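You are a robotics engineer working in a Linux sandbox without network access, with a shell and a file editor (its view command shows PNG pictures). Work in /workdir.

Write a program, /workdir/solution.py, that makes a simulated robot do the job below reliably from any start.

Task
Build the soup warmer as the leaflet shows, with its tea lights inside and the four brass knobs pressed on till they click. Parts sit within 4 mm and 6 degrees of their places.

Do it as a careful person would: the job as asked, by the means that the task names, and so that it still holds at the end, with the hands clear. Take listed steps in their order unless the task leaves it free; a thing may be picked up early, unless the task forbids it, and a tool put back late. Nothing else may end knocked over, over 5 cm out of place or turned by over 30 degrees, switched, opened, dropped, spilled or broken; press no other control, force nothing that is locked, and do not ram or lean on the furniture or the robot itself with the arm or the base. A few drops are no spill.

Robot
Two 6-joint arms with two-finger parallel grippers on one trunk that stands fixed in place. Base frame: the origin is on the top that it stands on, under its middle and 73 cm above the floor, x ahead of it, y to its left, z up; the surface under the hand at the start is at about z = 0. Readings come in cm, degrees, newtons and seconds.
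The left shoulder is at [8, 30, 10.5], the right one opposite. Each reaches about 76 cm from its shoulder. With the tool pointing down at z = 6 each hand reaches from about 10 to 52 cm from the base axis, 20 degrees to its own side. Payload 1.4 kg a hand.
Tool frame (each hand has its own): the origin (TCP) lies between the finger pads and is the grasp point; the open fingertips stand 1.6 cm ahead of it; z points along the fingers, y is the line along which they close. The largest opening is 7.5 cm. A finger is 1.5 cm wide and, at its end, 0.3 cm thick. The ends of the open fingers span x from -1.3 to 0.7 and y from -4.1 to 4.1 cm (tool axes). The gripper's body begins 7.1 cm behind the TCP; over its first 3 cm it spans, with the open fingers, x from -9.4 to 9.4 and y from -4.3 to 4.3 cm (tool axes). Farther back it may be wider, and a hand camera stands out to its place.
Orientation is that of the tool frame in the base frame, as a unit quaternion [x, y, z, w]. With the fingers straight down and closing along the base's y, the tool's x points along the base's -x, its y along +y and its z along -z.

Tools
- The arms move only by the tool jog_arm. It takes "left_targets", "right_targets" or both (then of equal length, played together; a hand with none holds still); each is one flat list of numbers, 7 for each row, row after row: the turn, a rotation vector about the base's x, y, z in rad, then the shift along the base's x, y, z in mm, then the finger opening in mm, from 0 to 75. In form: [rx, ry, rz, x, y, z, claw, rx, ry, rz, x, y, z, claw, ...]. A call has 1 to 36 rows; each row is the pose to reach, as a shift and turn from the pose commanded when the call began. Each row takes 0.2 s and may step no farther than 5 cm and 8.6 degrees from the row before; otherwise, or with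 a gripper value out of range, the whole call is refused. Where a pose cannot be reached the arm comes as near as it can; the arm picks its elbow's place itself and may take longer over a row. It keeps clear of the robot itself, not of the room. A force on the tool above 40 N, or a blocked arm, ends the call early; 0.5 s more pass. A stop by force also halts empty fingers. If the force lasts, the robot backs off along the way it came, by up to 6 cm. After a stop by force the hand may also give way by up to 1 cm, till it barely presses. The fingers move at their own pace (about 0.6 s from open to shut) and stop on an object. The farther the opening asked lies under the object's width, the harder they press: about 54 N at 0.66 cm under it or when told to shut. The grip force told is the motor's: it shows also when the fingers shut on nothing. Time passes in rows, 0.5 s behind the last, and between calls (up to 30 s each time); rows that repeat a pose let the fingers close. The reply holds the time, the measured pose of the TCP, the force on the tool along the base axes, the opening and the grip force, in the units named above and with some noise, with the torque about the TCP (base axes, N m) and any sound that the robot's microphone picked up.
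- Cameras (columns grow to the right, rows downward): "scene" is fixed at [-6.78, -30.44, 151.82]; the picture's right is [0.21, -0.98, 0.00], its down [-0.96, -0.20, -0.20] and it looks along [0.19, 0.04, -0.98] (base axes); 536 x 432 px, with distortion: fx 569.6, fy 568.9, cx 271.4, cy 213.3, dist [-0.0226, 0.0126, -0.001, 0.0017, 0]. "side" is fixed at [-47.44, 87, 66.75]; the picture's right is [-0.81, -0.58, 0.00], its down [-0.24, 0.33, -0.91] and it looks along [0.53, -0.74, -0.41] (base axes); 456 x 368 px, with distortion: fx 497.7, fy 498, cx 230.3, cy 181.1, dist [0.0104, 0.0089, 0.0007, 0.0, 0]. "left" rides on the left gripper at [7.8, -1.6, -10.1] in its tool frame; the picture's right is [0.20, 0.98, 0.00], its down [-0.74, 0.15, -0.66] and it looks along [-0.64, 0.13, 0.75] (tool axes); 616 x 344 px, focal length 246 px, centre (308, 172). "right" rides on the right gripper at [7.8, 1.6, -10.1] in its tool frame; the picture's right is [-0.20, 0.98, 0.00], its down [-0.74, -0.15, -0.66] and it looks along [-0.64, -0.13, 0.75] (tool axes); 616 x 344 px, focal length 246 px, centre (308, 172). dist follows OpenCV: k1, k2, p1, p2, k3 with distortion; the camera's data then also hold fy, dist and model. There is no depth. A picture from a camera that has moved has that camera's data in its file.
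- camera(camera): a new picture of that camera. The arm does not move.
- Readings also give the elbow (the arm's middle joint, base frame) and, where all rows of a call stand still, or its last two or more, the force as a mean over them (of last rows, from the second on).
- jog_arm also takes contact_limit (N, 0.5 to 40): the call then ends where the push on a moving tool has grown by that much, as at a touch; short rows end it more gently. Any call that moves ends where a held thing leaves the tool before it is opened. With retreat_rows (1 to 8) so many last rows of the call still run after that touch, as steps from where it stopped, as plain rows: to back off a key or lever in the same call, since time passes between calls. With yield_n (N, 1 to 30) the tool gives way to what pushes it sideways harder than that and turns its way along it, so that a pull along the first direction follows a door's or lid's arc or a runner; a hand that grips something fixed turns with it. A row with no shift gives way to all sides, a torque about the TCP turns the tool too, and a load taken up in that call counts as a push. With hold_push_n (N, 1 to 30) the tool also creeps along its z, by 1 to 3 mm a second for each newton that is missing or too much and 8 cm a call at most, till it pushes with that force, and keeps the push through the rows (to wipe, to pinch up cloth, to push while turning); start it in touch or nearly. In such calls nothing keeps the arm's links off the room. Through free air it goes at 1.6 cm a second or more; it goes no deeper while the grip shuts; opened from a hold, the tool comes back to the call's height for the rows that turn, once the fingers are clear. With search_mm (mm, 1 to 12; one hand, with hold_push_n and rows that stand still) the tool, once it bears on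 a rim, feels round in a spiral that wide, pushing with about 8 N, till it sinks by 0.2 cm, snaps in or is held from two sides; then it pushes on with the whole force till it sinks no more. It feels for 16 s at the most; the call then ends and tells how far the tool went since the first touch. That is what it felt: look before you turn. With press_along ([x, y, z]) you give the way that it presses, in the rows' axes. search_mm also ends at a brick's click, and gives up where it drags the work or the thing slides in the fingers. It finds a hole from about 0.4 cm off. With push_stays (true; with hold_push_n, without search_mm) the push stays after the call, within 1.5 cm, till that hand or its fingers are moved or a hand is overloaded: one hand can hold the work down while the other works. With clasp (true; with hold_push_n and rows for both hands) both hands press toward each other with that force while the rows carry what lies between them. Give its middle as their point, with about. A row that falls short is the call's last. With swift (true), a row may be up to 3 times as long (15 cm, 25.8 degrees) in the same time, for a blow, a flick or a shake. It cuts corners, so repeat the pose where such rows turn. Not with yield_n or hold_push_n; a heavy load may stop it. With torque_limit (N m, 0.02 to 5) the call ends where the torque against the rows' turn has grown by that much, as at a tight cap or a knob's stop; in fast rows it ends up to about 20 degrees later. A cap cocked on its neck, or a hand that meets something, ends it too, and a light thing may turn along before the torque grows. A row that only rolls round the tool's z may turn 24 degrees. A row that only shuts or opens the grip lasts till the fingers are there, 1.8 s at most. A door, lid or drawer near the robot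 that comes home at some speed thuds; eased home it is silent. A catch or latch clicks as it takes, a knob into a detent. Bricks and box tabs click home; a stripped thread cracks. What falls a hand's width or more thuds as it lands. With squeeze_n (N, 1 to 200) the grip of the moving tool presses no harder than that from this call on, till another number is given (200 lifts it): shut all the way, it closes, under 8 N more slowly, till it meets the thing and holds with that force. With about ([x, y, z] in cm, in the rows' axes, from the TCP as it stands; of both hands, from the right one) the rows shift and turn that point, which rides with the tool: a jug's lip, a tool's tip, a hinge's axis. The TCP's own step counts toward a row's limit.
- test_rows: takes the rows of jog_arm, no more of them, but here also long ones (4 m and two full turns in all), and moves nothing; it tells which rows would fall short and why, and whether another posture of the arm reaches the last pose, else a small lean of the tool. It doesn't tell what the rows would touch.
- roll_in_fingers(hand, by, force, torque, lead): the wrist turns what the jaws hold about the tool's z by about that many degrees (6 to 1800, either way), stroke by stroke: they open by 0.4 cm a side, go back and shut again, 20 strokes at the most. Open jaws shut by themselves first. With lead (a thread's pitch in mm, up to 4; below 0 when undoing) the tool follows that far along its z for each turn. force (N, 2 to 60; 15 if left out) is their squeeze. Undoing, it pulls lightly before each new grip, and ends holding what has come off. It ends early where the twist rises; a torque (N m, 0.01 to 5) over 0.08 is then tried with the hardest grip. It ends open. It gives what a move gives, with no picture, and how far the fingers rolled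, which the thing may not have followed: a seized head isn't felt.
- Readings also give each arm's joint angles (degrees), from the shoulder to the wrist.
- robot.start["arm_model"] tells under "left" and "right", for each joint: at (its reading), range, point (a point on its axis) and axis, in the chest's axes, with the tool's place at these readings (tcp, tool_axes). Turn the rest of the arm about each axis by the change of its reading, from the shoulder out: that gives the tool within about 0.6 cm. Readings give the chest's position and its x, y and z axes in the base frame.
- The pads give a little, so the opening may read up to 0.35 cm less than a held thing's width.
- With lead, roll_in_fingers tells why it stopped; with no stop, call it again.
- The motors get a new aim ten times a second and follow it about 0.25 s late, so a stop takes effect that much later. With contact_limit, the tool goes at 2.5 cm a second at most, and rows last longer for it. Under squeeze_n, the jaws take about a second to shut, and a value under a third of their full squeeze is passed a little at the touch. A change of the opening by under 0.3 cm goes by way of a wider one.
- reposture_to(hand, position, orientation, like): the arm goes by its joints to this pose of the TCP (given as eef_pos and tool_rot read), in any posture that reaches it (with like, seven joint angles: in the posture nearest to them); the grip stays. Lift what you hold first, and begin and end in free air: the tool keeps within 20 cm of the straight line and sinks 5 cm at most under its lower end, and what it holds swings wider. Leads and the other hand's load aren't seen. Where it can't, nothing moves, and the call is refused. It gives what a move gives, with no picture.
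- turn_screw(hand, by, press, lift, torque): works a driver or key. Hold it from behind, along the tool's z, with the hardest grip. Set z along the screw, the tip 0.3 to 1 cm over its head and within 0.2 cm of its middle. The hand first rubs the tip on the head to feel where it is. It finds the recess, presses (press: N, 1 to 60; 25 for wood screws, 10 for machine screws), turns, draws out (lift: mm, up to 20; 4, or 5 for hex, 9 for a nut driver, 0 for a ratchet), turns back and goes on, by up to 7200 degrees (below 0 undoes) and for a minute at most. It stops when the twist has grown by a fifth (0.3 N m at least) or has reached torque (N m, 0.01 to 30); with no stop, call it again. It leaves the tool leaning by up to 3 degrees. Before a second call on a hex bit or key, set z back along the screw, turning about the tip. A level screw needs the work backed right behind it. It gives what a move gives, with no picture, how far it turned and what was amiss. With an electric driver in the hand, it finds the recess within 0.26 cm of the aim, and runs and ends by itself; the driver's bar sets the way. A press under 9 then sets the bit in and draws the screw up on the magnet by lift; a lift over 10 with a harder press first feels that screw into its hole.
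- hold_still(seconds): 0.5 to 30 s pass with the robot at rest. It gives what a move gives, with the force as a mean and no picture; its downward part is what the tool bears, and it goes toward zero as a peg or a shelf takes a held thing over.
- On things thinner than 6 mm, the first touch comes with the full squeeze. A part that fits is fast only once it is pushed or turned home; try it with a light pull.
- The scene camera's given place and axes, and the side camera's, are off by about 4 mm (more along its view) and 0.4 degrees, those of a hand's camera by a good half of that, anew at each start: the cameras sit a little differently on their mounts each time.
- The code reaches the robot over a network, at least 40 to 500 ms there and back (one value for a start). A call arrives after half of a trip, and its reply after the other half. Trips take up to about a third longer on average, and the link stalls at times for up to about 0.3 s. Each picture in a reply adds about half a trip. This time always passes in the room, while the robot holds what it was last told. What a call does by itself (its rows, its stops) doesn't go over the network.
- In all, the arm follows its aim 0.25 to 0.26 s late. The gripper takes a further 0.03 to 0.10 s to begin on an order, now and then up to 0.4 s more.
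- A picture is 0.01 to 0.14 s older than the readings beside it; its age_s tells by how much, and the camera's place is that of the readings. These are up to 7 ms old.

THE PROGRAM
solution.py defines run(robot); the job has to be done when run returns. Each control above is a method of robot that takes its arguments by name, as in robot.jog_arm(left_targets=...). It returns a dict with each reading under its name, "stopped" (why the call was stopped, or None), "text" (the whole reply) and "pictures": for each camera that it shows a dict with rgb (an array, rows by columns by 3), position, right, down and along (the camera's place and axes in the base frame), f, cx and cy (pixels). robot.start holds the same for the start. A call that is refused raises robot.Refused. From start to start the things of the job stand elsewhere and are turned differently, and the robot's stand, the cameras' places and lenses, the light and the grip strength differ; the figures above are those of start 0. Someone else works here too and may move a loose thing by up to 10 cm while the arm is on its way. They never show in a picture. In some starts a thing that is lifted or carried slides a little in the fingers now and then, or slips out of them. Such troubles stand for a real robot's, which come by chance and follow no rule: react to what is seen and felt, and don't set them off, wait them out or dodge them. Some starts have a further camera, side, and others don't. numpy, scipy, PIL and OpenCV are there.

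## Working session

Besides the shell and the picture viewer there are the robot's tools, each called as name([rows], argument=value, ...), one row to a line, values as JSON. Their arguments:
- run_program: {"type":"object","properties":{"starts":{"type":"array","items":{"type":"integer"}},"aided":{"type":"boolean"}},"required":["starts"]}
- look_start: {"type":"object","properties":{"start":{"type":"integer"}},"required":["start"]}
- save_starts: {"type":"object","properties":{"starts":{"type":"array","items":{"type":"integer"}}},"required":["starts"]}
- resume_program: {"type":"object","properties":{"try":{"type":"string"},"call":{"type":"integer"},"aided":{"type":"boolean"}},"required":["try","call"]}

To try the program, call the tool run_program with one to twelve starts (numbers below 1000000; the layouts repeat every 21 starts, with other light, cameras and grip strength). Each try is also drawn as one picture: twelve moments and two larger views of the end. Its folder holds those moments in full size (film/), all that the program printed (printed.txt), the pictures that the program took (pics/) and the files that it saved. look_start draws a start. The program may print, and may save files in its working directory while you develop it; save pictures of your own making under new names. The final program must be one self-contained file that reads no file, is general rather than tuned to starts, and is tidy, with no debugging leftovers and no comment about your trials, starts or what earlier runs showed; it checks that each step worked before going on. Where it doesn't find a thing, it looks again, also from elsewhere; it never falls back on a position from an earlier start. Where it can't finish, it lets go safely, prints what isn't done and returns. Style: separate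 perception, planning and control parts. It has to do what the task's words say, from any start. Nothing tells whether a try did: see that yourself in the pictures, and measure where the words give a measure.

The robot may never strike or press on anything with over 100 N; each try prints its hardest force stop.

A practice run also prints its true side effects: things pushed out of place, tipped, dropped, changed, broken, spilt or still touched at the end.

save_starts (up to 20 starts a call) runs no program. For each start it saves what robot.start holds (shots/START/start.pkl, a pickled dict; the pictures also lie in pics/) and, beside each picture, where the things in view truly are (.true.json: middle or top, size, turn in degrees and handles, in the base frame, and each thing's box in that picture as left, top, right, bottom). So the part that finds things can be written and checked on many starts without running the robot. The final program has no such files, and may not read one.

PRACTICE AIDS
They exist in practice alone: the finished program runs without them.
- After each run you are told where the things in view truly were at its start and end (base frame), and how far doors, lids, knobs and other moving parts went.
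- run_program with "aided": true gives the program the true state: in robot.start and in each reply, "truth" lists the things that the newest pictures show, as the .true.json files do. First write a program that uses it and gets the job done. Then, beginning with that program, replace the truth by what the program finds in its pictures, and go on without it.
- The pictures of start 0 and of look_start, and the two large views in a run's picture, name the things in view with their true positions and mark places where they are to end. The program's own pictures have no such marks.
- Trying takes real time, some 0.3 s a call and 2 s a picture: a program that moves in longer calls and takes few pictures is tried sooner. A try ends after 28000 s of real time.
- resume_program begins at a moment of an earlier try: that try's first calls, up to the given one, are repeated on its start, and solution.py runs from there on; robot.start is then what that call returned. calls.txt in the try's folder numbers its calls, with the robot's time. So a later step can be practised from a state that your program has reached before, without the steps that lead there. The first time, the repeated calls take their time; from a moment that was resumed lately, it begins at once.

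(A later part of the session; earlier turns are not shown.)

```bash
cd /workdir && ls && wc -l src/* && cat src/10_geometry.py src/25_parts.py
```

```text
__pycache__
calls.py
chartdata.py
dev.py
devlayer.py
devworld.py
e1.py
e2.py
e3.py
e4.py
e5.py
e6.py
e7.py
e8.py
ed.py
exp
grid.py
mk.sh
mont.py
old
pics
runs
shots
show.py
solution.py
src
start0
t_cache.py
t_cal.py
t_cal3.py
t_col.py
t_exam.py
t_exam2.py
t_fing.py
t_fing2.py
t_fric.py
t_fric2.py
t_fric3.py
t_held.py
t_in.py
t_joint.py
t_kin.py
t_knob.py
t_knob2.py
t_leaf.py
t_moved.py
t_pick.py
t_plan.py
t_probe.py
t_prof.py
t_rect.py
t_ring.py
t_round.py
t_self.py
t_self2.py
t_self3.py
t_self4.py
t_spot.py
t_srch.py
t_survey.py
t_sw2.py
t_sw3.py
t_sw4.py
t_sw5.py
t_sw6.py
t_sw7.py
t_swing.py
t_tile.py
t_tool.py
t_true.py
t_v.py
t_where.py
t_why.py
t_wind.py
t_x.py
tab.py
tr.sh
v
   136 src/10_geometry.py
   136 src/20_shapes.py
   170 src/25_parts.py
   147 src/30_views.py
   256 src/40_survey.py
   227 src/50_kinematics.py
   296 src/60_planning.py
   140 src/70_control.py
   486 src/80_job.py
  1994 total
"""Builds the soup warmer: cups, tea lights, tiles, grate and knobs, in the leaflet's order."""

import copy
import itertools
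import math
import re
from collections import namedtuple
from dataclasses import dataclass

import cv2
import numpy as np
from scipy.linalg import block_diag
from scipy.sparse.csgraph import dijkstra
from scipy.spatial.transform import Rotation

# =====================================================================================
# GEOMETRY: poses are 4 x 4 matrices, lengths are cm, angles are radians
# =====================================================================================

DEG = math.pi / 180
UP = np.array([0.0, 0.0, 1.0])
HANDS = ("left", "right")
CORNERS = list(itertools.product((-1, 1), repeat=2))


def other_hand(hand):
    return HANDS[hand == "left"]


def turn(vector):
    """Rotation matrix of a rotation vector."""
    return cv2.Rodrigues(np.asarray(vector, float))[0]


def turn_vector(rotation):
    """Rotation vector of a rotation matrix."""
    r = rotation
    axis = np.array([r[2, 1] - r[1, 2], r[0, 2] - r[2, 0], r[1, 0] - r[0, 1]]) / 2
    sine, cosine = math.sqrt(axis @ axis), (r[0, 0] + r[1, 1] + r[2, 2] - 1) / 2
    if cosine < -0.99:
        return Rotation.from_matrix(r).as_rotvec()
    return axis * (math.atan2(sine, cosine) / sine) if sine > 1e-9 else axis


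def pose(place=(0, 0, 0), rotation=None, yaw=None):
    out = np.eye(4)
    out[:3, 3] = place
    if rotation is not None:
        out[:3, :3] = rotation
    if yaw is not None:
        out[:3, :3] = turn([0, 0, yaw]) @ out[:3, :3]
    return out


def inverse(frame):
    return pose(-frame[:3, :3].T @ frame[:3, 3], frame[:3, :3].T)


def carry(frame, points):
    """Points given in a frame, expressed in that frame's parent."""
    return np.asarray(points) @ frame[:3, :3].T + frame[:3, 3]


def nudged(frame, step):
    """The frame shifted by step[:3] and turned by step[3:] about its origin, in its parent's axes."""
    return pose(frame[:3, 3] + step[:3], turn(step[3:]) @ frame[:3, :3])


def shifted(frame, shift):
    return pose(frame[:3, 3] + shift, frame[:3, :3])


def gap(start, end):
    """The step for which nudged(start, step) is end."""
    return np.r_[end[:3, 3] - start[:3, 3], turn_vector(end[:3, :3] @ start[:3, :3].T)]


def norm(vector):
    return float(np.linalg.norm(vector))


def apart(one, other):
    """Distance between two frames as seen from above."""
    return norm(one[:2, 3] - other[:2, 3])


def unit(vectors):
    vectors = np.asarray(vectors, float)
    return vectors / np.maximum(np.linalg.norm(vectors, axis=-1, keepdims=True), 1e-9)


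def wrap(angle, period=2 * math.pi):
    return (angle + period / 2) % period - period / 2


def yaw_of(frame):
    return math.atan2(frame[1, 0], frame[0, 0])


def angle_between(a, b):
    return math.acos(max(-1.0, min(1.0, float(np.dot(a, b)))))


def tilt_of(frame):
    """Angle between a frame's z and the vertical."""
    return angle_between(frame[:3, 2], UP)


def pointed(frame, axis):
    """The frame turned about its origin, by the shortest way, until its z lies along axis."""
    pivot = np.cross(frame[:3, 2], axis)
    pivot = unit(pivot) if norm(pivot) > 1e-6 else frame[:3, 0]
    return nudged(frame, np.r_[0, 0, 0, pivot * angle_between(frame[:3, 2], axis)])


def axis_turns(axis, angles):
    """A stack of rotations about the x (0), y (1) or z (2) axis."""
    a, b = (axis + 1) % 3, (axis + 2) % 3
    out = np.zeros((len(angles), 3, 3))
    out[:, axis, axis] = 1
    out[:, a, a] = out[:, b, b] = np.cos(angles)
    out[:, b, a], out[:, a, b] = np.sin(angles), -np.sin(angles)
    return out


def tool_rotation(heading, pitch):
    """Fingers down, camera looking along heading, fingertips swung that way by pitch."""
    return turn([0, 0, heading]) @ turn([0, -pitch, 0]) @ np.diag([-1.0, 1.0, -1.0])


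def circle(count):
    """Unit vectors evenly spread round the z axis."""
    angles = np.arange(count) * 2 * math.pi / count
    return np.c_[np.cos(angles), np.sin(angles), np.zeros(count)]


# =====================================================================================
# THE KIT AND ITS SURROUNDINGS: a part's frame lies at its middle, the base's on the table
# =====================================================================================

PIN_X, PIN_Y, CUP_XS = 10.0, 5.5, (0, -6, 6)
PLATE_TOP, POST_TOP, PIN_TOP, BOARD_TOP = 1.8, 7.8, 9.6, 0.9


def base_shape(grooved):
    boxes = [((-11.43, -6.93, 0.77 if grooved else 0), (11.43, 6.93, 1.66), "dark")]
    walls = [(-.4, .86, -.4, .86), (-.86, -.4, .35, .86), (-.86, -.4, -.86, -.35), (.35, .86, -.86, -.4),
             (-.86, -.35, -.86, -.4)] if grooved else [(-.86, .86, -.86, .86)]
    for (sx, sy), (x0, x1, y0, y1) in itertools.product(CORNERS, walls):
        boxes.append(((sx * (PIN_X + x0), sy * (PIN_Y + y0), 1.66), (sx * (PIN_X + x1), sy * (PIN_Y + y1), POST_TOP), "dark"))
    pins = [(sx * PIN_X, sy * PIN_Y, 0.39, POST_TOP, 9.51, "brass") for sx, sy in CORNERS]
    return Shape(boxes, pins if grooved else pins + [(x, 0, 2.9, 1.66, 2.25, "") for x in CUP_XS])


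def grate_shape():
    boxes = [block((1.3, 1.3, 0.3), (sx * PIN_X, sy * PIN_Y, 0), "iron") for sx, sy in CORNERS]
    boxes += [block((8.7, 0.6, 0.3), (0, y, 0), "iron") for y in (-PIN_Y, PIN_Y)]
    boxes += [block((0.6, 4.2, 0.3), (x, 0, 0), "iron") for x in (-PIN_X, PIN_X)]
    boxes += [block((0.55, 4.9, 0.3), (x, 0, 0), "iron") for x in (-6, -2, 2, 6)]
    return Shape(boxes, marks=[rim(0.5, 0.3, 1, "any", sx * PIN_X, sy * PIN_Y) for sx, sy in CORNERS])


def tile_shape(half, flowers):
    """A white slab with two stripes and a row of six-petalled flowers on either face."""
    tips = circle(12)[[10, 11, 0, 1, 2]]
    petals, normals = (np.vstack([carry(pose(yaw=i * 60 * DEG), part) for i in range(6)])[:, [0, 2, 1]]
                       for part in (tips * (0.82, 0.39, 0) + (1, 0, 0), unit(tips * (0.39, 0.82, 0))))
    line, marks = np.outer(np.arange(0.5 - half, half, 0.5), (1, 0, 0)), []
    for face in np.array([(0, -1, 0), (0, 1, 0)]):
        marks += [Mark(petals + face / 4 + (x, 0, 0), normals, face, "red") for x in flowers]
        marks += [Mark(line + face / 4 + UP * (2.37 * level + 0.09 * edge), np.tile(edge * UP, (len(line), 1)), face, "dark")
                  for level, edge in CORNERS]
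    return Shape([block((half, 0.25, 2.8), look="white")], marks=marks, spacing=0.25, glance=0.08)


BASE, BASE_HULL, GRATE = base_shape(True), base_shape(False), grate_shape()
CUP = Lathe([(2.4, -0.85), (2.4, 0.85)], "", [rim(2.4, 0.85, 1, "glaze"), rim(2.05, 0.85, 1, "dark")])
LIGHT = Lathe([(1.9, -0.75), (1.9, 0.75)], "", [rim(1.9, 0.75, 1, "iron")])
KNOB = Lathe([(1.04, -0.82), (1.08, 0.33), (0.88, 0.82)], "brass",
             [rim(0.45, -0.82, -1, "dark"), rim(1.04, -0.82, -1, "any"), rim(0.88, 0.82, 1, "any")], 0.12)
LONG_TILE, SHORT_TILE = tile_shape(9.5, (-6.87, -2.29, 2.29, 6.87)), tile_shape(5.0, (-2.22, 2.22))
RACK_PLACES = [(0, 5.4, 9.5), (0, 0, 9.5), (-6.8, -5.8, 5.0), (6.8, -5.8, 5.0)]
RACK = Shape([block((half, 0.25, 2.8), (x, y, 0), "white") for x, y, half in RACK_PLACES], spacing=0.6)
CLIPS = Shape([block((3.5, 0.9, 0.8), (x, y, -2.0)) for x, y, _ in RACK_PLACES], spacing=9)
BOARD = Shape([((-14, -14, 0), (14, 14, BOARD_TOP), "wood")], spacing=0.7)
LEAFLET = Shape([((0, -21, 0), (0.1, 21, 29.7), "white")], spacing=1.0)
LEAFLET_LEAN = turn([0, 30 * DEG, 0])
TRUNK = Shape(drums=[(0, 0, 4.9, 0, 4.5, ""), (0, 0, 3.9, 4.5, 10, "")], spacing=9)
POLE = Shape(drums=[(0, 0, 2.6, 0, 60, ""), (2.2, 0, 8.5, 52, 66, "")], spacing=9)
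POLE_FRAME = pose((0, 0, 8), turn([0, -15 * DEG, 0]))
TABLE_LOW, TABLE_HIGH = np.array([-42, -64]), np.array([38, 58])   # from the middle between the boards
KEEP_OUT = Shape([((-90, -99, 0), (90, TABLE_LOW[1], 99), ""), ((-90, TABLE_HIGH[1] + 9, 0), (90, 120, 18), "")], spacing=99)
ARM_FOOT = Shape([((-3.9, -10.6, 0), (4.1, 10.6, 1.0), "")], [(0, 0, 4.0, 0, 7, "")], spacing=9)


def grips(pinches, depth, pitches):
    """Tool poses in a part's frame that put a point of it between the pads, depth ahead of the TCP."""
    return np.array([pose(pinch, tool_rotation(0, pitch * DEG)) @ pose((-0.2, 0, -depth))
                     for pinch in pinches for pitch in pitches])


@dataclass(eq=False)
class Kind:
    """A sort of part: where it belongs on the base, and how it is held and put there."""

    name: str
    shape: Shape
    seats: list
    grips: np.ndarray
    width: float      # between the pads
    opening: float    # of the fingers as they come down round it
    squeeze: float    # newtons
    gates: tuple      # heights over its seat at which it can catch on what receives it, from the top down
    drop: float = 0   # height over its seat at which it is let go

    @property
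    def entry(self):
        return self.gates[0]

    @property
    def round(self):
        return isinstance(self.shape, Lathe)

    @property
    def spins(self):
        """The turns about its upright axis that leave it looking the same."""
        count = 24 if self.round else 2
        return np.array([pose(yaw=2 * math.pi * i / count) for i in range(count)])


PITCHES, ANY_PITCHES = range(-20, 46, 5), range(-60, 61, 5)
TILE_GATES = (PIN_TOP - PLATE_TOP - 0.1, POST_TOP - PLATE_TOP)
CUPS = Kind("cup", CUP, [pose((x, 0, PLATE_TOP + 0.85)) for x in CUP_XS],
            grips([(0, 0, 0.55)], 1.0, ANY_PITCHES), 4.8, 6.8, 30, (0.45,))
LIGHTS = Kind("tea light", LIGHT, [pose((x, 0, PLATE_TOP + 1.15)) for x in CUP_XS],
              grips([(0, 0, 0.5)], 1.1, ANY_PITCHES), 3.8, 5.8, 25, (1.3,), 0.8)
LONG_TILES = Kind("long tile", LONG_TILE, [pose((0, y, PLATE_TOP + 2.8)) for y in (-PIN_Y, PIN_Y)],
                  grips(itertools.product((-3.8, -5.2), [0], (0.7, 1.5)), 0.5, PITCHES), 0.5, 2.2, 200, TILE_GATES)
SHORT_TILES = Kind("short tile", SHORT_TILE, [pose((x, 0, PLATE_TOP + 2.8), yaw=90 * DEG) for x in (-PIN_X, PIN_X)],
                   grips(itertools.product((0, -1.5), [0], (0.7, 1.5)), 0.5, PITCHES), 0.5, 2.2, 200, TILE_GATES)
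GRATES = Kind("grate", GRATE, [pose((0, 0, POST_TOP + 0.3))],
              pose(yaw=90 * DEG) @ grips([(0, 0, 0)], 0.7, PITCHES), 5.1, 6.8, 200, (PIN_TOP - POST_TOP,))
KNOBS = Kind("knob", KNOB, [pose((sx * PIN_X, sy * PIN_Y, POST_TOP + 1.55)) for sx, sy in CORNERS],
             grips([(0, 0, 0.25), (0, 0, 0.55)], 0.95, ANY_PITCHES), 2.16, 3.8, 200, (1.1,))
TURNING_GRIPS = grips([(0, 0, 0.2), (0, 0, -0.2)], 1.1, range(-180, 180, 5))
BUILD_ORDER = [CUPS, LIGHTS, LONG_TILES, SHORT_TILES, GRATES, KNOBS]


@dataclass(eq=False)
class Thing:
    """A part as last seen."""

    kind: Kind
    frame: np.ndarray
    examined: str = ""   # the hand whose camera has fitted its pose from close by
    lift: float = 0      # how much higher than its frame it seemed to that hand


class World:
    """What is known to be on the table. Solids are pairs (shape, frame)."""

    def __init__(self, feet):
        self.base, self.boards, self.fixtures, self.loose, self.seated = None, [], [], [], {}
        self.middle = np.array([33.0, 21.0, 0.0])   # until the table is seen, the wall is taken to be close by
        self.body = [(TRUNK, pose()), (POLE, POLE_FRAME)] + [(ARM_FOOT, pose(foot)) for foot in feet]

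    def seat(self, kind, index):
        """Where a part belongs; a tea light follows its cup."""
        seat = kind.seats[index].copy()
        if kind is LIGHTS:
            seat[:2, 3] = self.seated[CUPS, index][:2, 3]
        return self.base @ seat

    def empty_seats(self, kind):
        return [index for index in range(len(kind.seats)) if (kind, index) not in self.seated]

    def of_kind(self, kind):
        return [thing for thing in self.loose if thing.kind is kind]

    def built(self):
        return [(kind.shape, self.base @ frame) for (kind, _), frame in self.seated.items()]

    def parts(self, without=None):
        return self.built() + [(thing.kind.shape, thing.frame) for thing in self.loose if thing is not without]

    def furnishings(self, without=None):
        return self.fixtures + self.parts(without) + ([] if self.base is None else [(BASE_HULL, self.base)])

    def hiders(self, without=None):
        return self.body + self.furnishings(without)

    def obstacles(self, without=None):
        return self.furnishings(without) + [(BOARD, frame) for frame in self.boards] + [(KEEP_OUT, pose(self.middle))]

    def on_table(self, points, border):
        local = (points - self.middle)[..., :2]
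        return ((local > TABLE_LOW + border) & (local < TABLE_HIGH - border)).all(-1)

    def ground(self, points):
        """Height of the table, a board or the base's plate under points."""
        heights = np.zeros(np.shape(points)[:-1])
        for shape, frame, top in [(BOARD, frame, BOARD_TOP) for frame in self.boards] + [(BASE, self.base, PLATE_TOP)]:
            heights[(abs(carry(inverse(frame), points)[..., :2]) < shape.high[:2]).all(-1)] = top
        return heights
```

```bash
cd /workdir && cat src/60_planning.py src/70_control.py
```

```text
# =====================================================================================
# PLANNING: clearance, paths, viewpoints and grasps
# =====================================================================================

Move = namedtuple("Move", "cost hand thing grip pick place index")

HOVER = 3.5
FOLDED, RESTING = np.radians([0, -35, 115, 80, 90, 0]), np.radians([0, -20, 100, 85, 90, 0])
SWIVEL = np.eye(6)[0] * DEG


def ball_gaps(centres, radii, others, other_radii):
    distances = np.linalg.norm(centres[:, :, None] - others[..., None, :, :], axis=-1)
    return (distances - radii[:, None] - other_radii).min((1, 2))


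def rise(tools):
    """The way up that lies in the plane of the fingers."""
    closing = tools[..., :3, 1]
    return unit(UP - closing * closing[..., 2:])


def raised(tools, height):
    tools = np.array(tools)
    tools[..., :3, 3] += rise(tools) * height
    return tools


class Planner:
    """Plans for one arm at a time, while the other one rests."""

    FAR = 3.0
    PACE = np.array([35, 35, 25, 20, 20, 12])

    def __init__(self, limbs, world):
        self.limbs, self.world = limbs, world
        self.random = np.random.default_rng(0)
        self.barred = {hand: [] for hand in HANDS}
        self.rests = {hand: FOLDED for hand in HANDS}
        self.daring = 0

    def swung(self, hand, posture, swivel):
        """The posture swung inward by that many degrees, or as far as there is room."""
        postures = posture + np.outer(np.linspace(0, swivel, 16), SWIVEL)
        rooms = self.clearance(hand, postures, hand_balls(hand, 7.5))
        return postures[max(0, np.cumprod(rooms > min(2, rooms[0] - 0.2)).sum() - 1)]

    def self_clearance(self, hand, joints, centres, radii):
        """How far postures are from those in which the robot would meet itself, or has refused to go."""
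        count, other = len(radii) - len(LINK_RADII), self.limbs[other_hand(hand)]
        least = ball_gaps(centres[:, :count], radii[:count], centres[:, count:count + 6], radii[count:count + 6]) - 0.5
        least = np.minimum(least, np.linalg.norm(centres[:, count + 5, :2], axis=1) - 15.5)
        close = np.linalg.norm(centres[:, 0] - other.chain.foot, axis=1) < 45
        if close.any():
            resting, sizes = body_balls(other, self.rests[other.hand][None], hand_balls(other.hand, 7.5)[-38::3])
            least[close] = np.minimum(least[close], ball_gaps(centres[close, ::-2], radii[::-2], resting[0], sizes) - 2.5)
        for posture in self.barred[hand]:
            least = np.minimum(least, 0.5 * np.linalg.norm((joints - posture) * self.PACE, axis=1) - 2.5)
        return least

    def clearance(self, hand, joints, balls, without=None):
        """The least distance of the arm from anything else, for each posture."""
        limb = self.limbs[hand]
        centres, radii = body_balls(limb, joints, balls)
        gaps = centres[..., 2] - radii
        low, high = centres.min((0, 1)), centres.max((0, 1))
        solids = [(shape, limb.stand @ frame, 0.5) for shape, frame in self.world.body]
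        for shape, frame, margin in solids + [(*solid, 0) for solid in self.world.obstacles(without)]:
            middle = frame[:3, 3]
            if norm(np.clip(middle, low, high) - middle) > shape.radius + 2 * self.FAR:
                continue
            local = carry(inverse(frame), centres)
            near = np.maximum(shape.low - local, local - shape.high).max(2) - radii < self.FAR
            if shape is ARM_FOOT:
                near[:, len(balls):] = False
            sizes = np.broadcast_to(radii, near.shape)[near]
            gaps[near] = np.minimum(gaps[near], shape.distance(local[near]) - sizes - margin)
        return np.minimum(np.minimum(self.self_clearance(hand, joints, centres, radii), gaps.min(1)), self.FAR)

    def rate(self, hand, tools, balls, heights=(0,), wanted=0.1, without=None):
        """A cost for each tool pose, endless unless the hand can be there and at these heights over it."""
        limb, costs = self.limbs[hand], np.zeros(len(tools))
        for height in heights:
            joints = limb.solve(raised(tools, height))
            margin = limb.chain.margin(joints)
            costs[margin < 3 * DEG] = np.inf
            able = np.isfinite(costs)
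            if not able.any():
                break
            joints, margin = joints[able], margin[able]
            room = self.clearance(hand, joints, balls, without)
            strain = 0.5 * (joints[:, 4] - 90 * DEG) ** 2 + 0.1 * joints[:, 5] ** 2 + 2 * np.exp(-margin / (6 * DEG))
            strain += 2 * np.exp(-joints[:, 2] / (15 * DEG))
            strain += 2 * np.exp((wanted - np.maximum(room, -1)) / 0.4)
            costs[able] += np.where(room < wanted / 2 - self.daring, np.inf, strain) / len(heights)
        return costs

    def path(self, hand, start, goal, balls, without=None):
        """Postures that lead from start to goal in straight runs of the joints, or None."""
        limb, nodes = self.limbs[hand], [start, goal]
        for end in (start, goal):
            tool = limb.tool(end)
            inward = unit((limb.chain.foot - tool[:3, 3]) * (1, 1, 0))
            for up, back in ((3, 0), (6, 0), (11, 0), (4, 4), (8, 5), (13, 10), (8, -5)):
                nodes.append(limb.solve(shifted(tool, UP * up + inward * back))[0])
            for bend in ((-35, 115, 80), (-10, 95, 65), (10, 80, 55), (0, 70, 50)):
                nodes += [np.r_[end[0], np.radians(bend), 90 * DEG, roll] for roll in (0, end[5])]
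        low, high = np.sort([start[0], goal[0]]) + (-0.3, 0.3)
        nodes += list(self.random.uniform(np.r_[low, np.radians([-35, 55, 30, 65, -90])],
                                          np.r_[high, np.radians([25, 120, 85, 115, 90])], (40, 6)))
        nodes = np.array(nodes)
        nodes = nodes[(limb.chain.margin(nodes) > 2 * DEG) | (np.arange(len(nodes)) < 2)]
        rooms = self.clearance(hand, nodes, balls, without)
        nodes = nodes[(rooms > min(1.5, *rooms[:2])) | (np.arange(len(nodes)) < 2)]
        lengths = np.linalg.norm((nodes[:, None] - nodes[None]) * self.PACE, axis=2)
        costs, checked = lengths + 4, set()

        def is_free(a, b):
            postures = np.linspace(nodes[a], nodes[b], 2 + int(lengths[a, b] / 1.2))
            runs = [np.linalg.norm((postures - nodes[end]) * self.PACE, axis=1) for end in (0, 1)]
            needed = np.minimum(1.8, np.minimum(rooms[0] + 0.12 * runs[0], rooms[1] + 0.12 * runs[1]) - 0.1)
            return (self.clearance(hand, postures, balls, without) >= needed).all()

        while len(checked) < 400:
            before = dijkstra(costs, indices=0, return_predecessors=True)[1]
            if before[1] < 0:
                break
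            route = [1]
            while route[0]:
                route.insert(0, before[route[0]])
            for a, b in zip(route, route[1:]):
                fresh = (a, b) not in checked
                checked.add((a, b))
                if fresh and not is_free(a, b):
                    costs[a, b] = costs[b, a] = np.inf
                    break
            else:
                return nodes[route[1:]]
        return None

    def viewpoints(self, hand, target, ranges, marks, without=None):
        """Postures whose camera looks at target past the open fingers: their costs, joints and camera places.

        The first of the ranges is the best. The cost grows with the share of the marks (points) that are hidden.
        """
        limb = self.limbs[hand]
        choices = np.array(list(itertools.product(np.arange(0, 360, 20), range(-45, 46, 15), ranges)))
        tools = np.array([pose(target, tool_rotation(heading * DEG, pitch * DEG)) @ pose((0.12 * (5 - way), 0, -way))
                          for heading, pitch, way in choices])
        costs = self.rate(hand, tools, hand_balls(hand, 7.5), wanted=1.3)
        costs += 1.4 * abs(np.log(choices[:, 2] / ranges[0])) + ((choices[:, 1] - 3) / 40) ** 2
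        able = np.isfinite(costs)
        costs, tools = costs[able], tools[able]
        eyes = (tools @ limb.mount)[:, :3, 3]
        hidden = np.zeros((len(eyes), len(marks)), bool)
        for shape, frame in self.world.hiders(without):
            if norm(frame[:3, 3] - target) < shape.radius + 15:
                for i, mark in enumerate(carry(inverse(frame), marks)):
                    hidden[:, i] |= shape.hides(mark, carry(inverse(frame), eyes))
        return costs + (8 * hidden.mean(1) if len(marks) else 0), limb.solve(tools), eyes

    def placings(self, hand, frames, tool_grips, opening, heights, without=None):
        """For each grip the least cost of holding a part at one of the frames, and the frame that gives it."""
        tools = (frames[None] @ tool_grips[:, None]).reshape(-1, 4, 4)
        costs = 2 * (1 + tools[:, 2, 2]) + 4 * tools[:, 2, 1] ** 2
        costs[(abs(tools[:, 2, 1]) > 0.55) | (tools[:, 2, 2] > -0.4)] = np.inf
        able = np.isfinite(costs)
        if able.any():
            costs[able] += self.rate(hand, tools[able], hand_balls(hand, opening), heights, without=without)
        costs = costs.reshape(len(tool_grips), -1)
        return costs.min(1), frames[costs.argmin(1)]

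    def picks(self, hand, thing, tool_grips):
        kind = thing.kind
        return self.placings(hand, thing.frame @ kind.spins, tool_grips, kind.opening, (0, HOVER / 2, HOVER + 0.5), thing)

    def seatings(self, hand, kind, seats, tool_grips):
        heights = (kind.drop, (kind.drop + kind.entry) / 2, kind.entry + 2)
        costs, places = self.placings(hand, seats, tool_grips, kind.width + 0.8, heights)
        return costs + 25 * (1 + tool_grips[:, 2, 2]) ** 2, places

    def direct_moves(self, things, indices):
        """The ways in which one hand can take one of the things straight to one of these seats, best first."""
        kind, moves = things[0].kind, []
        leverage = 0.3 * np.linalg.norm(kind.grips[:, :2, 3], axis=1) + 2 * (kind.grips[:, 2] @ (0.2, 0, 1, 1))
        for hand in HANDS:
            picks = {thing: self.picks(hand, thing, kind.grips) for thing in things}
            if not any(np.isfinite(costs).any() for costs, _ in picks.values()):
                continue
            for index in indices:
                costs, places = self.seatings(hand, kind, self.world.seat(kind, index) @ kind.spins, kind.grips)
                for thing, (pick_costs, frames) in picks.items():
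                    total = pick_costs + costs + leverage
                    best = total.argmin()
                    if np.isfinite(total[best]):
                        moves.append(Move(total[best], hand, thing, kind.grips[best], frames[best], places[best], index))
        return sorted(moves, key=lambda move: move.cost)

    def free_spots(self, thing):
        """Level places with room all round to set the thing down, the handiest first."""
        spots = np.array([(x, y, 0) for x in range(12, 42, 3) for y in range(-57, 58, 3)], float)
        spots[:, 2] = self.world.ground(spots)
        radius = norm(thing.kind.shape.high[:2])
        spots = spots[self.world.on_table(spots, 10) & (spots[:, 2] < PLATE_TOP)]
        level = (self.world.ground(spots[:, None] + circle(8) * (radius + 1)) == spots[:, 2:]).all(1)
        room = np.min([shape.distance(carry(inverse(frame), spots + UP * 1.5))
                       for shape, frame in self.world.hiders(thing)], axis=0) - radius
        reach = np.array([np.linalg.norm(spots - limb.chain.foot, axis=1) for limb in self.limbs.values()])
        costs = abs(reach - 27).min(0) / 8 + abs(spots[:, 1] - self.world.base[1, 3] / 2) / 12 - np.minimum(room, 8)
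        chosen = []
        for i in np.argsort(costs):
            if level[i] and room[i] > 1.5 and all(norm(spots[i] - other) > 5 for other in chosen):
                chosen.append(spots[i])
        return chosen

    def settings(self, hand, thing, spot, lean, tool_grips):
        """The costs and poses for letting go of a round thing just over a spot, its axis leaning that much."""
        attitude = turn([0, lean, 0])
        attitude = pose(UP * (0.15 - (thing.kind.shape.skin @ attitude[2]).min()), attitude)
        return self.placings(hand, pose(spot) @ thing.kind.spins @ attitude, tool_grips, thing.kind.opening, (0, HOVER), thing)

    def set_downs(self, thing, leans):
        """Moves that put a round thing on a free spot, one spot after another."""
        tool_grips = TURNING_GRIPS if tilt_of(thing.frame) > 50 * DEG else thing.kind.grips
        picks = {hand: self.picks(hand, thing, tool_grips) for hand in HANDS}
        for spot in self.free_spots(thing)[:30]:
            moves = []
            for (hand, (pick_costs, frames)), lean in itertools.product(picks.items(), leans):
                usable = np.flatnonzero(np.isfinite(pick_costs))
                if len(usable):
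                    costs, places = self.settings(hand, thing, spot, lean * DEG, tool_grips[usable])
                    total = costs + pick_costs[usable] + abs(wrap(lean, 90)) / 10
                    best = total.argmin()
                    moves.append(Move(total[best], hand, thing, tool_grips[usable[best]], frames[usable[best]], places[best], None))
            yield from sorted((move for move in moves if np.isfinite(move.cost)), key=lambda move: move.cost)[:1]

    def refuge(self, move, grip):
        """Where to set down a part whose move is given up: upright on a free spot if it is round, else where it lay."""
        for spot in self.free_spots(move.thing)[:10] if move.thing.kind.round else ():
            costs, places = self.settings(move.hand, move.thing, spot, 0, grip[None])
            if np.isfinite(costs[0]):
                return places[0]
        return shifted(move.pick, UP * 0.1)

    def detour(self, thing, indices, may_lay=True):
        """A move that stands the thing where it can go on to a seat, or else lays it on its side on the way there."""
        turning = tilt_of(thing.frame) > 50 * DEG
        moves = []
        for move in itertools.islice(self.set_downs(thing, (0, -10, 10) if turning else (0,)), 8):
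            for onward in self.direct_moves([Thing(thing.kind, pointed(move.place, UP))], indices)[:1]:
                moves.append(move._replace(cost=move.cost + onward.cost))
            if moves and moves[-1].cost < move.cost + 3:
                break
        if moves:
            return min(moves, key=lambda move: move.cost)
        for move in self.set_downs(thing, (90, -90, 100, -100)) if turning and may_lay else ():
            onward = self.detour(Thing(thing.kind, pointed(move.place, unit(move.place[:3, 2] * (1, 1, 0)))), indices, False)
            if onward:
                return move._replace(cost=move.cost + onward.cost)
        return None

    def best_move(self, things, indices):
        moves = self.direct_moves(things, indices)
        if not things[0].kind.round:
            pairs = [(a.cost + b.cost, a) for a, b in itertools.combinations(moves, 2)
                     if a.thing is not b.thing and a.index != b.index]
            return min(pairs, key=lambda pair: pair[0])[1] if pairs else next(iter(moves), None)
        for thing in things if not moves or moves[0].cost > 3 else ():
            detour = self.detour(thing, indices)
            if detour:
                return detour if not moves or detour.cost < moves[0].cost - 0.3 else moves[0]
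        return next(iter(moves), None)

    @staticmethod
    def next_aim(misses, entry):
        """The offset from a seat at which a part most likely goes in, given where it stuck and along which sight lines.

        A part that seemed higher than the entry on which it stood was misjudged along the sight line.
        """
        grid = np.mgrid[-12:13, -12:13].reshape(2, -1).T * 0.04
        bias = np.mean([ray[:2] * ray[2] / (ray[2] ** 2 + 0.15) * np.clip(place[2] - entry, -0.3, 0.3) for place, ray in misses], 0)
        belief = np.exp(-((grid - bias) ** 2).sum(1) / (2 * 0.15 ** 2))
        for place, _ in misses:
            belief *= 1 - 0.8 * np.exp(-((grid - place[:2]) ** 2).sum(1) / 0.14 ** 2)
        return grid[belief.argmax()]

    def next_move(self, things, indices):
        """The best move toward filling one of these seats, if need be one that brushes past things; or None."""
        for daring in (0, 0.3, 0.7):
            self.daring = daring
            move = self.best_move(things, indices)
            if move:
                return move
        return None


# =====================================================================================
# CONTROL: one arm's moves, corrected by its readings
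# =====================================================================================

class Trouble(Exception):
    """A step did not go as planned."""


class NoWay(Trouble):
    """A move was found to be impossible before it began."""


def ramp(rows):
    """Shares of a way that gather speed at first and lose it at last, no step being over 1 / rows."""
    count = max(1, math.ceil(rows)) + 2
    speeds = np.minimum(np.minimum(np.arange(count), np.arange(count)[::-1]) + 1, 3)
    return np.cumsum(speeds) / speeds.sum()


class Arm:
    """Takes true tool poses and joint angles; "told" poses are those that the motors report."""

    ROW_SHIFT, ROW_TURN = 3.5, 7.5 * DEG

    def __init__(self, robot, limb):
        self.robot, self.limb, self.hand = robot, limb, limb.hand
        self.reading, self.opening, self.clicked = robot.start, 7.5, False
        self.lead = np.zeros(3)   # of the commanded place over the told one

    def read(self, name):
        return self.reading[f"{self.hand}_{name}"]

    @property
    def told(self):
        return pose(self.read("eef_pos"), Rotation.from_quat(self.read("tool_rot")).as_matrix())

    @property
    def joints(self):
        return self.limb.chain.solve(self.told)[0]

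    @property
    def tool(self):
        return self.limb.tool(self.joints)

    @property
    def width(self):
        return self.read("grip_width")

    def targets(self, steps):
        rows = [np.r_[step[3:], 10 * step[:3], 10 * self.opening] for step in steps]
        return {f"{self.hand}_targets": np.ravel(rows).tolist()}

    def jog(self, steps, may_stop=False, **options):
        """Plays steps from where the tool is."""
        aim = self.told[:3, 3] + self.lead + steps[-1][:3]
        try:
            self.reading = self.robot.jog_arm(**self.targets(steps), **options)
        except self.robot.Refused as refusal:
            raise Trouble(f"a move of the {self.hand} arm was refused") from refusal
        self.lead = (aim - self.told[:3, 3]) * (not self.reading["stopped"] and "hold_push_n" not in options)
        self.clicked |= any(sound in str(self.reading.get("heard")) for sound in ("snap", "click"))
        if self.reading["stopped"] and not may_stop:
            raise Trouble(f"the {self.hand} arm {self.reading['stopped']}")

    def first_refused(self, route):
        """The first posture along a route in which the robot says that it would meet itself, or None."""
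        legs = [self.joints, *route]
        postures = np.vstack([np.linspace(a, b, 1 + 36 // len(route))[1:] for a, b in zip(legs, legs[1:])])
        try:
            reply = self.robot.test_rows(**self.targets([gap(self.told, tool) for tool in self.limb.chain.forward(postures)[0]]))
        except self.robot.Refused:
            return None
        row = re.search(r"\(row (\d+): the arm would meet", reply["text"])
        return postures[int(row[1]) - 1] if row else None

    def step_to(self, tool):
        joints = self.limb.solve(tool)
        if self.limb.chain.margin(joints)[0] < -DEG:
            raise Trouble("a pose is out of reach")
        return gap(self.told, self.limb.chain.forward(joints)[0][0])

    def sweep(self, goal):
        """Runs the joints straight to a posture."""
        for _ in range(4):
            start, told = self.joints, self.told
            tools = self.limb.chain.forward(np.linspace(start, goal, 9))[0]
            steps = np.array([gap(a, b) for a, b in zip(tools, tools[1:])])
            rows = 8 * max(np.linalg.norm(steps[:, :3], axis=1).max() / self.ROW_SHIFT,
                           np.linalg.norm(steps[:, 3:], axis=1).max() / self.ROW_TURN)
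            share = min(1, 22 / max(rows, 1))
            tools = self.limb.chain.forward(start + ramp(rows * share)[:, None] * share * (goal - start))[0]
            self.jog([gap(told, tool) for tool in tools])
            self.lead = np.clip(self.lead, -0.4, (0.4, 0.4, 1.5))
            if share == 1:
                break

    def slide(self, step, pace=2.0, **options):
        """Moves the tool by a step in a straight line, at pace cm a row."""
        rows = max(norm(step[:3]) / pace, norm(step[3:]) / self.ROW_TURN)
        self.jog(ramp(min(rows, 34))[:, None] * step if rows > 1 else [step], **options)

    def glide(self, tool, pace=2.0, **options):
        self.slide(self.step_to(tool), pace, **options)

    def relax(self):
        """Takes the command back to the tool if something holds the tool back; tells whether it had to."""
        strain = self.lead * (1, 1, self.lead[2] < 0)
        if norm(strain) > 1:
            self.slide(np.r_[-0.8 * strain, 0, 0, 0])
        return norm(strain) > 1

    def settle(self, tool, tolerance=0.06, tries=4):
        """Works the tool onto a pose against the joints' friction and sag, but not against what blocks it."""
        last = np.zeros(6)
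        for _ in range(tries):
            step = self.step_to(tool)
            if max(norm(step[:3] * (1, 1, 0.5)), 8 * norm(step[3:])) < tolerance:
                break
            last = step * (0.6 if step[:3] @ last[:3] < 0 else 1)
            self.slide(last)
            if self.relax():
                break

    def rise(self, height):
        """Lifts the tool by that much, or as far as the arm can; a part that it leaves behind may halt it once."""
        tools = raised(np.array([self.tool] * 4), height * np.array([[1], [0.75], [0.5], [0.25]]))
        for tool in tools[self.limb.chain.margin(self.limb.solve(tools)) > 0][:1]:
            self.glide(tool, may_stop=True)
            if self.reading["stopped"]:
                self.glide(tool)

    def fingers(self, opening, **options):
        self.opening = opening
        self.jog([np.zeros(6)], may_stop=True, **options)

    def press(self, force, **options):
        """Pushes straight down for a moment."""
        self.jog([np.zeros(6)] * 10, may_stop=True, hold_push_n=force, press_along=[0, 0, -1], **options)
```

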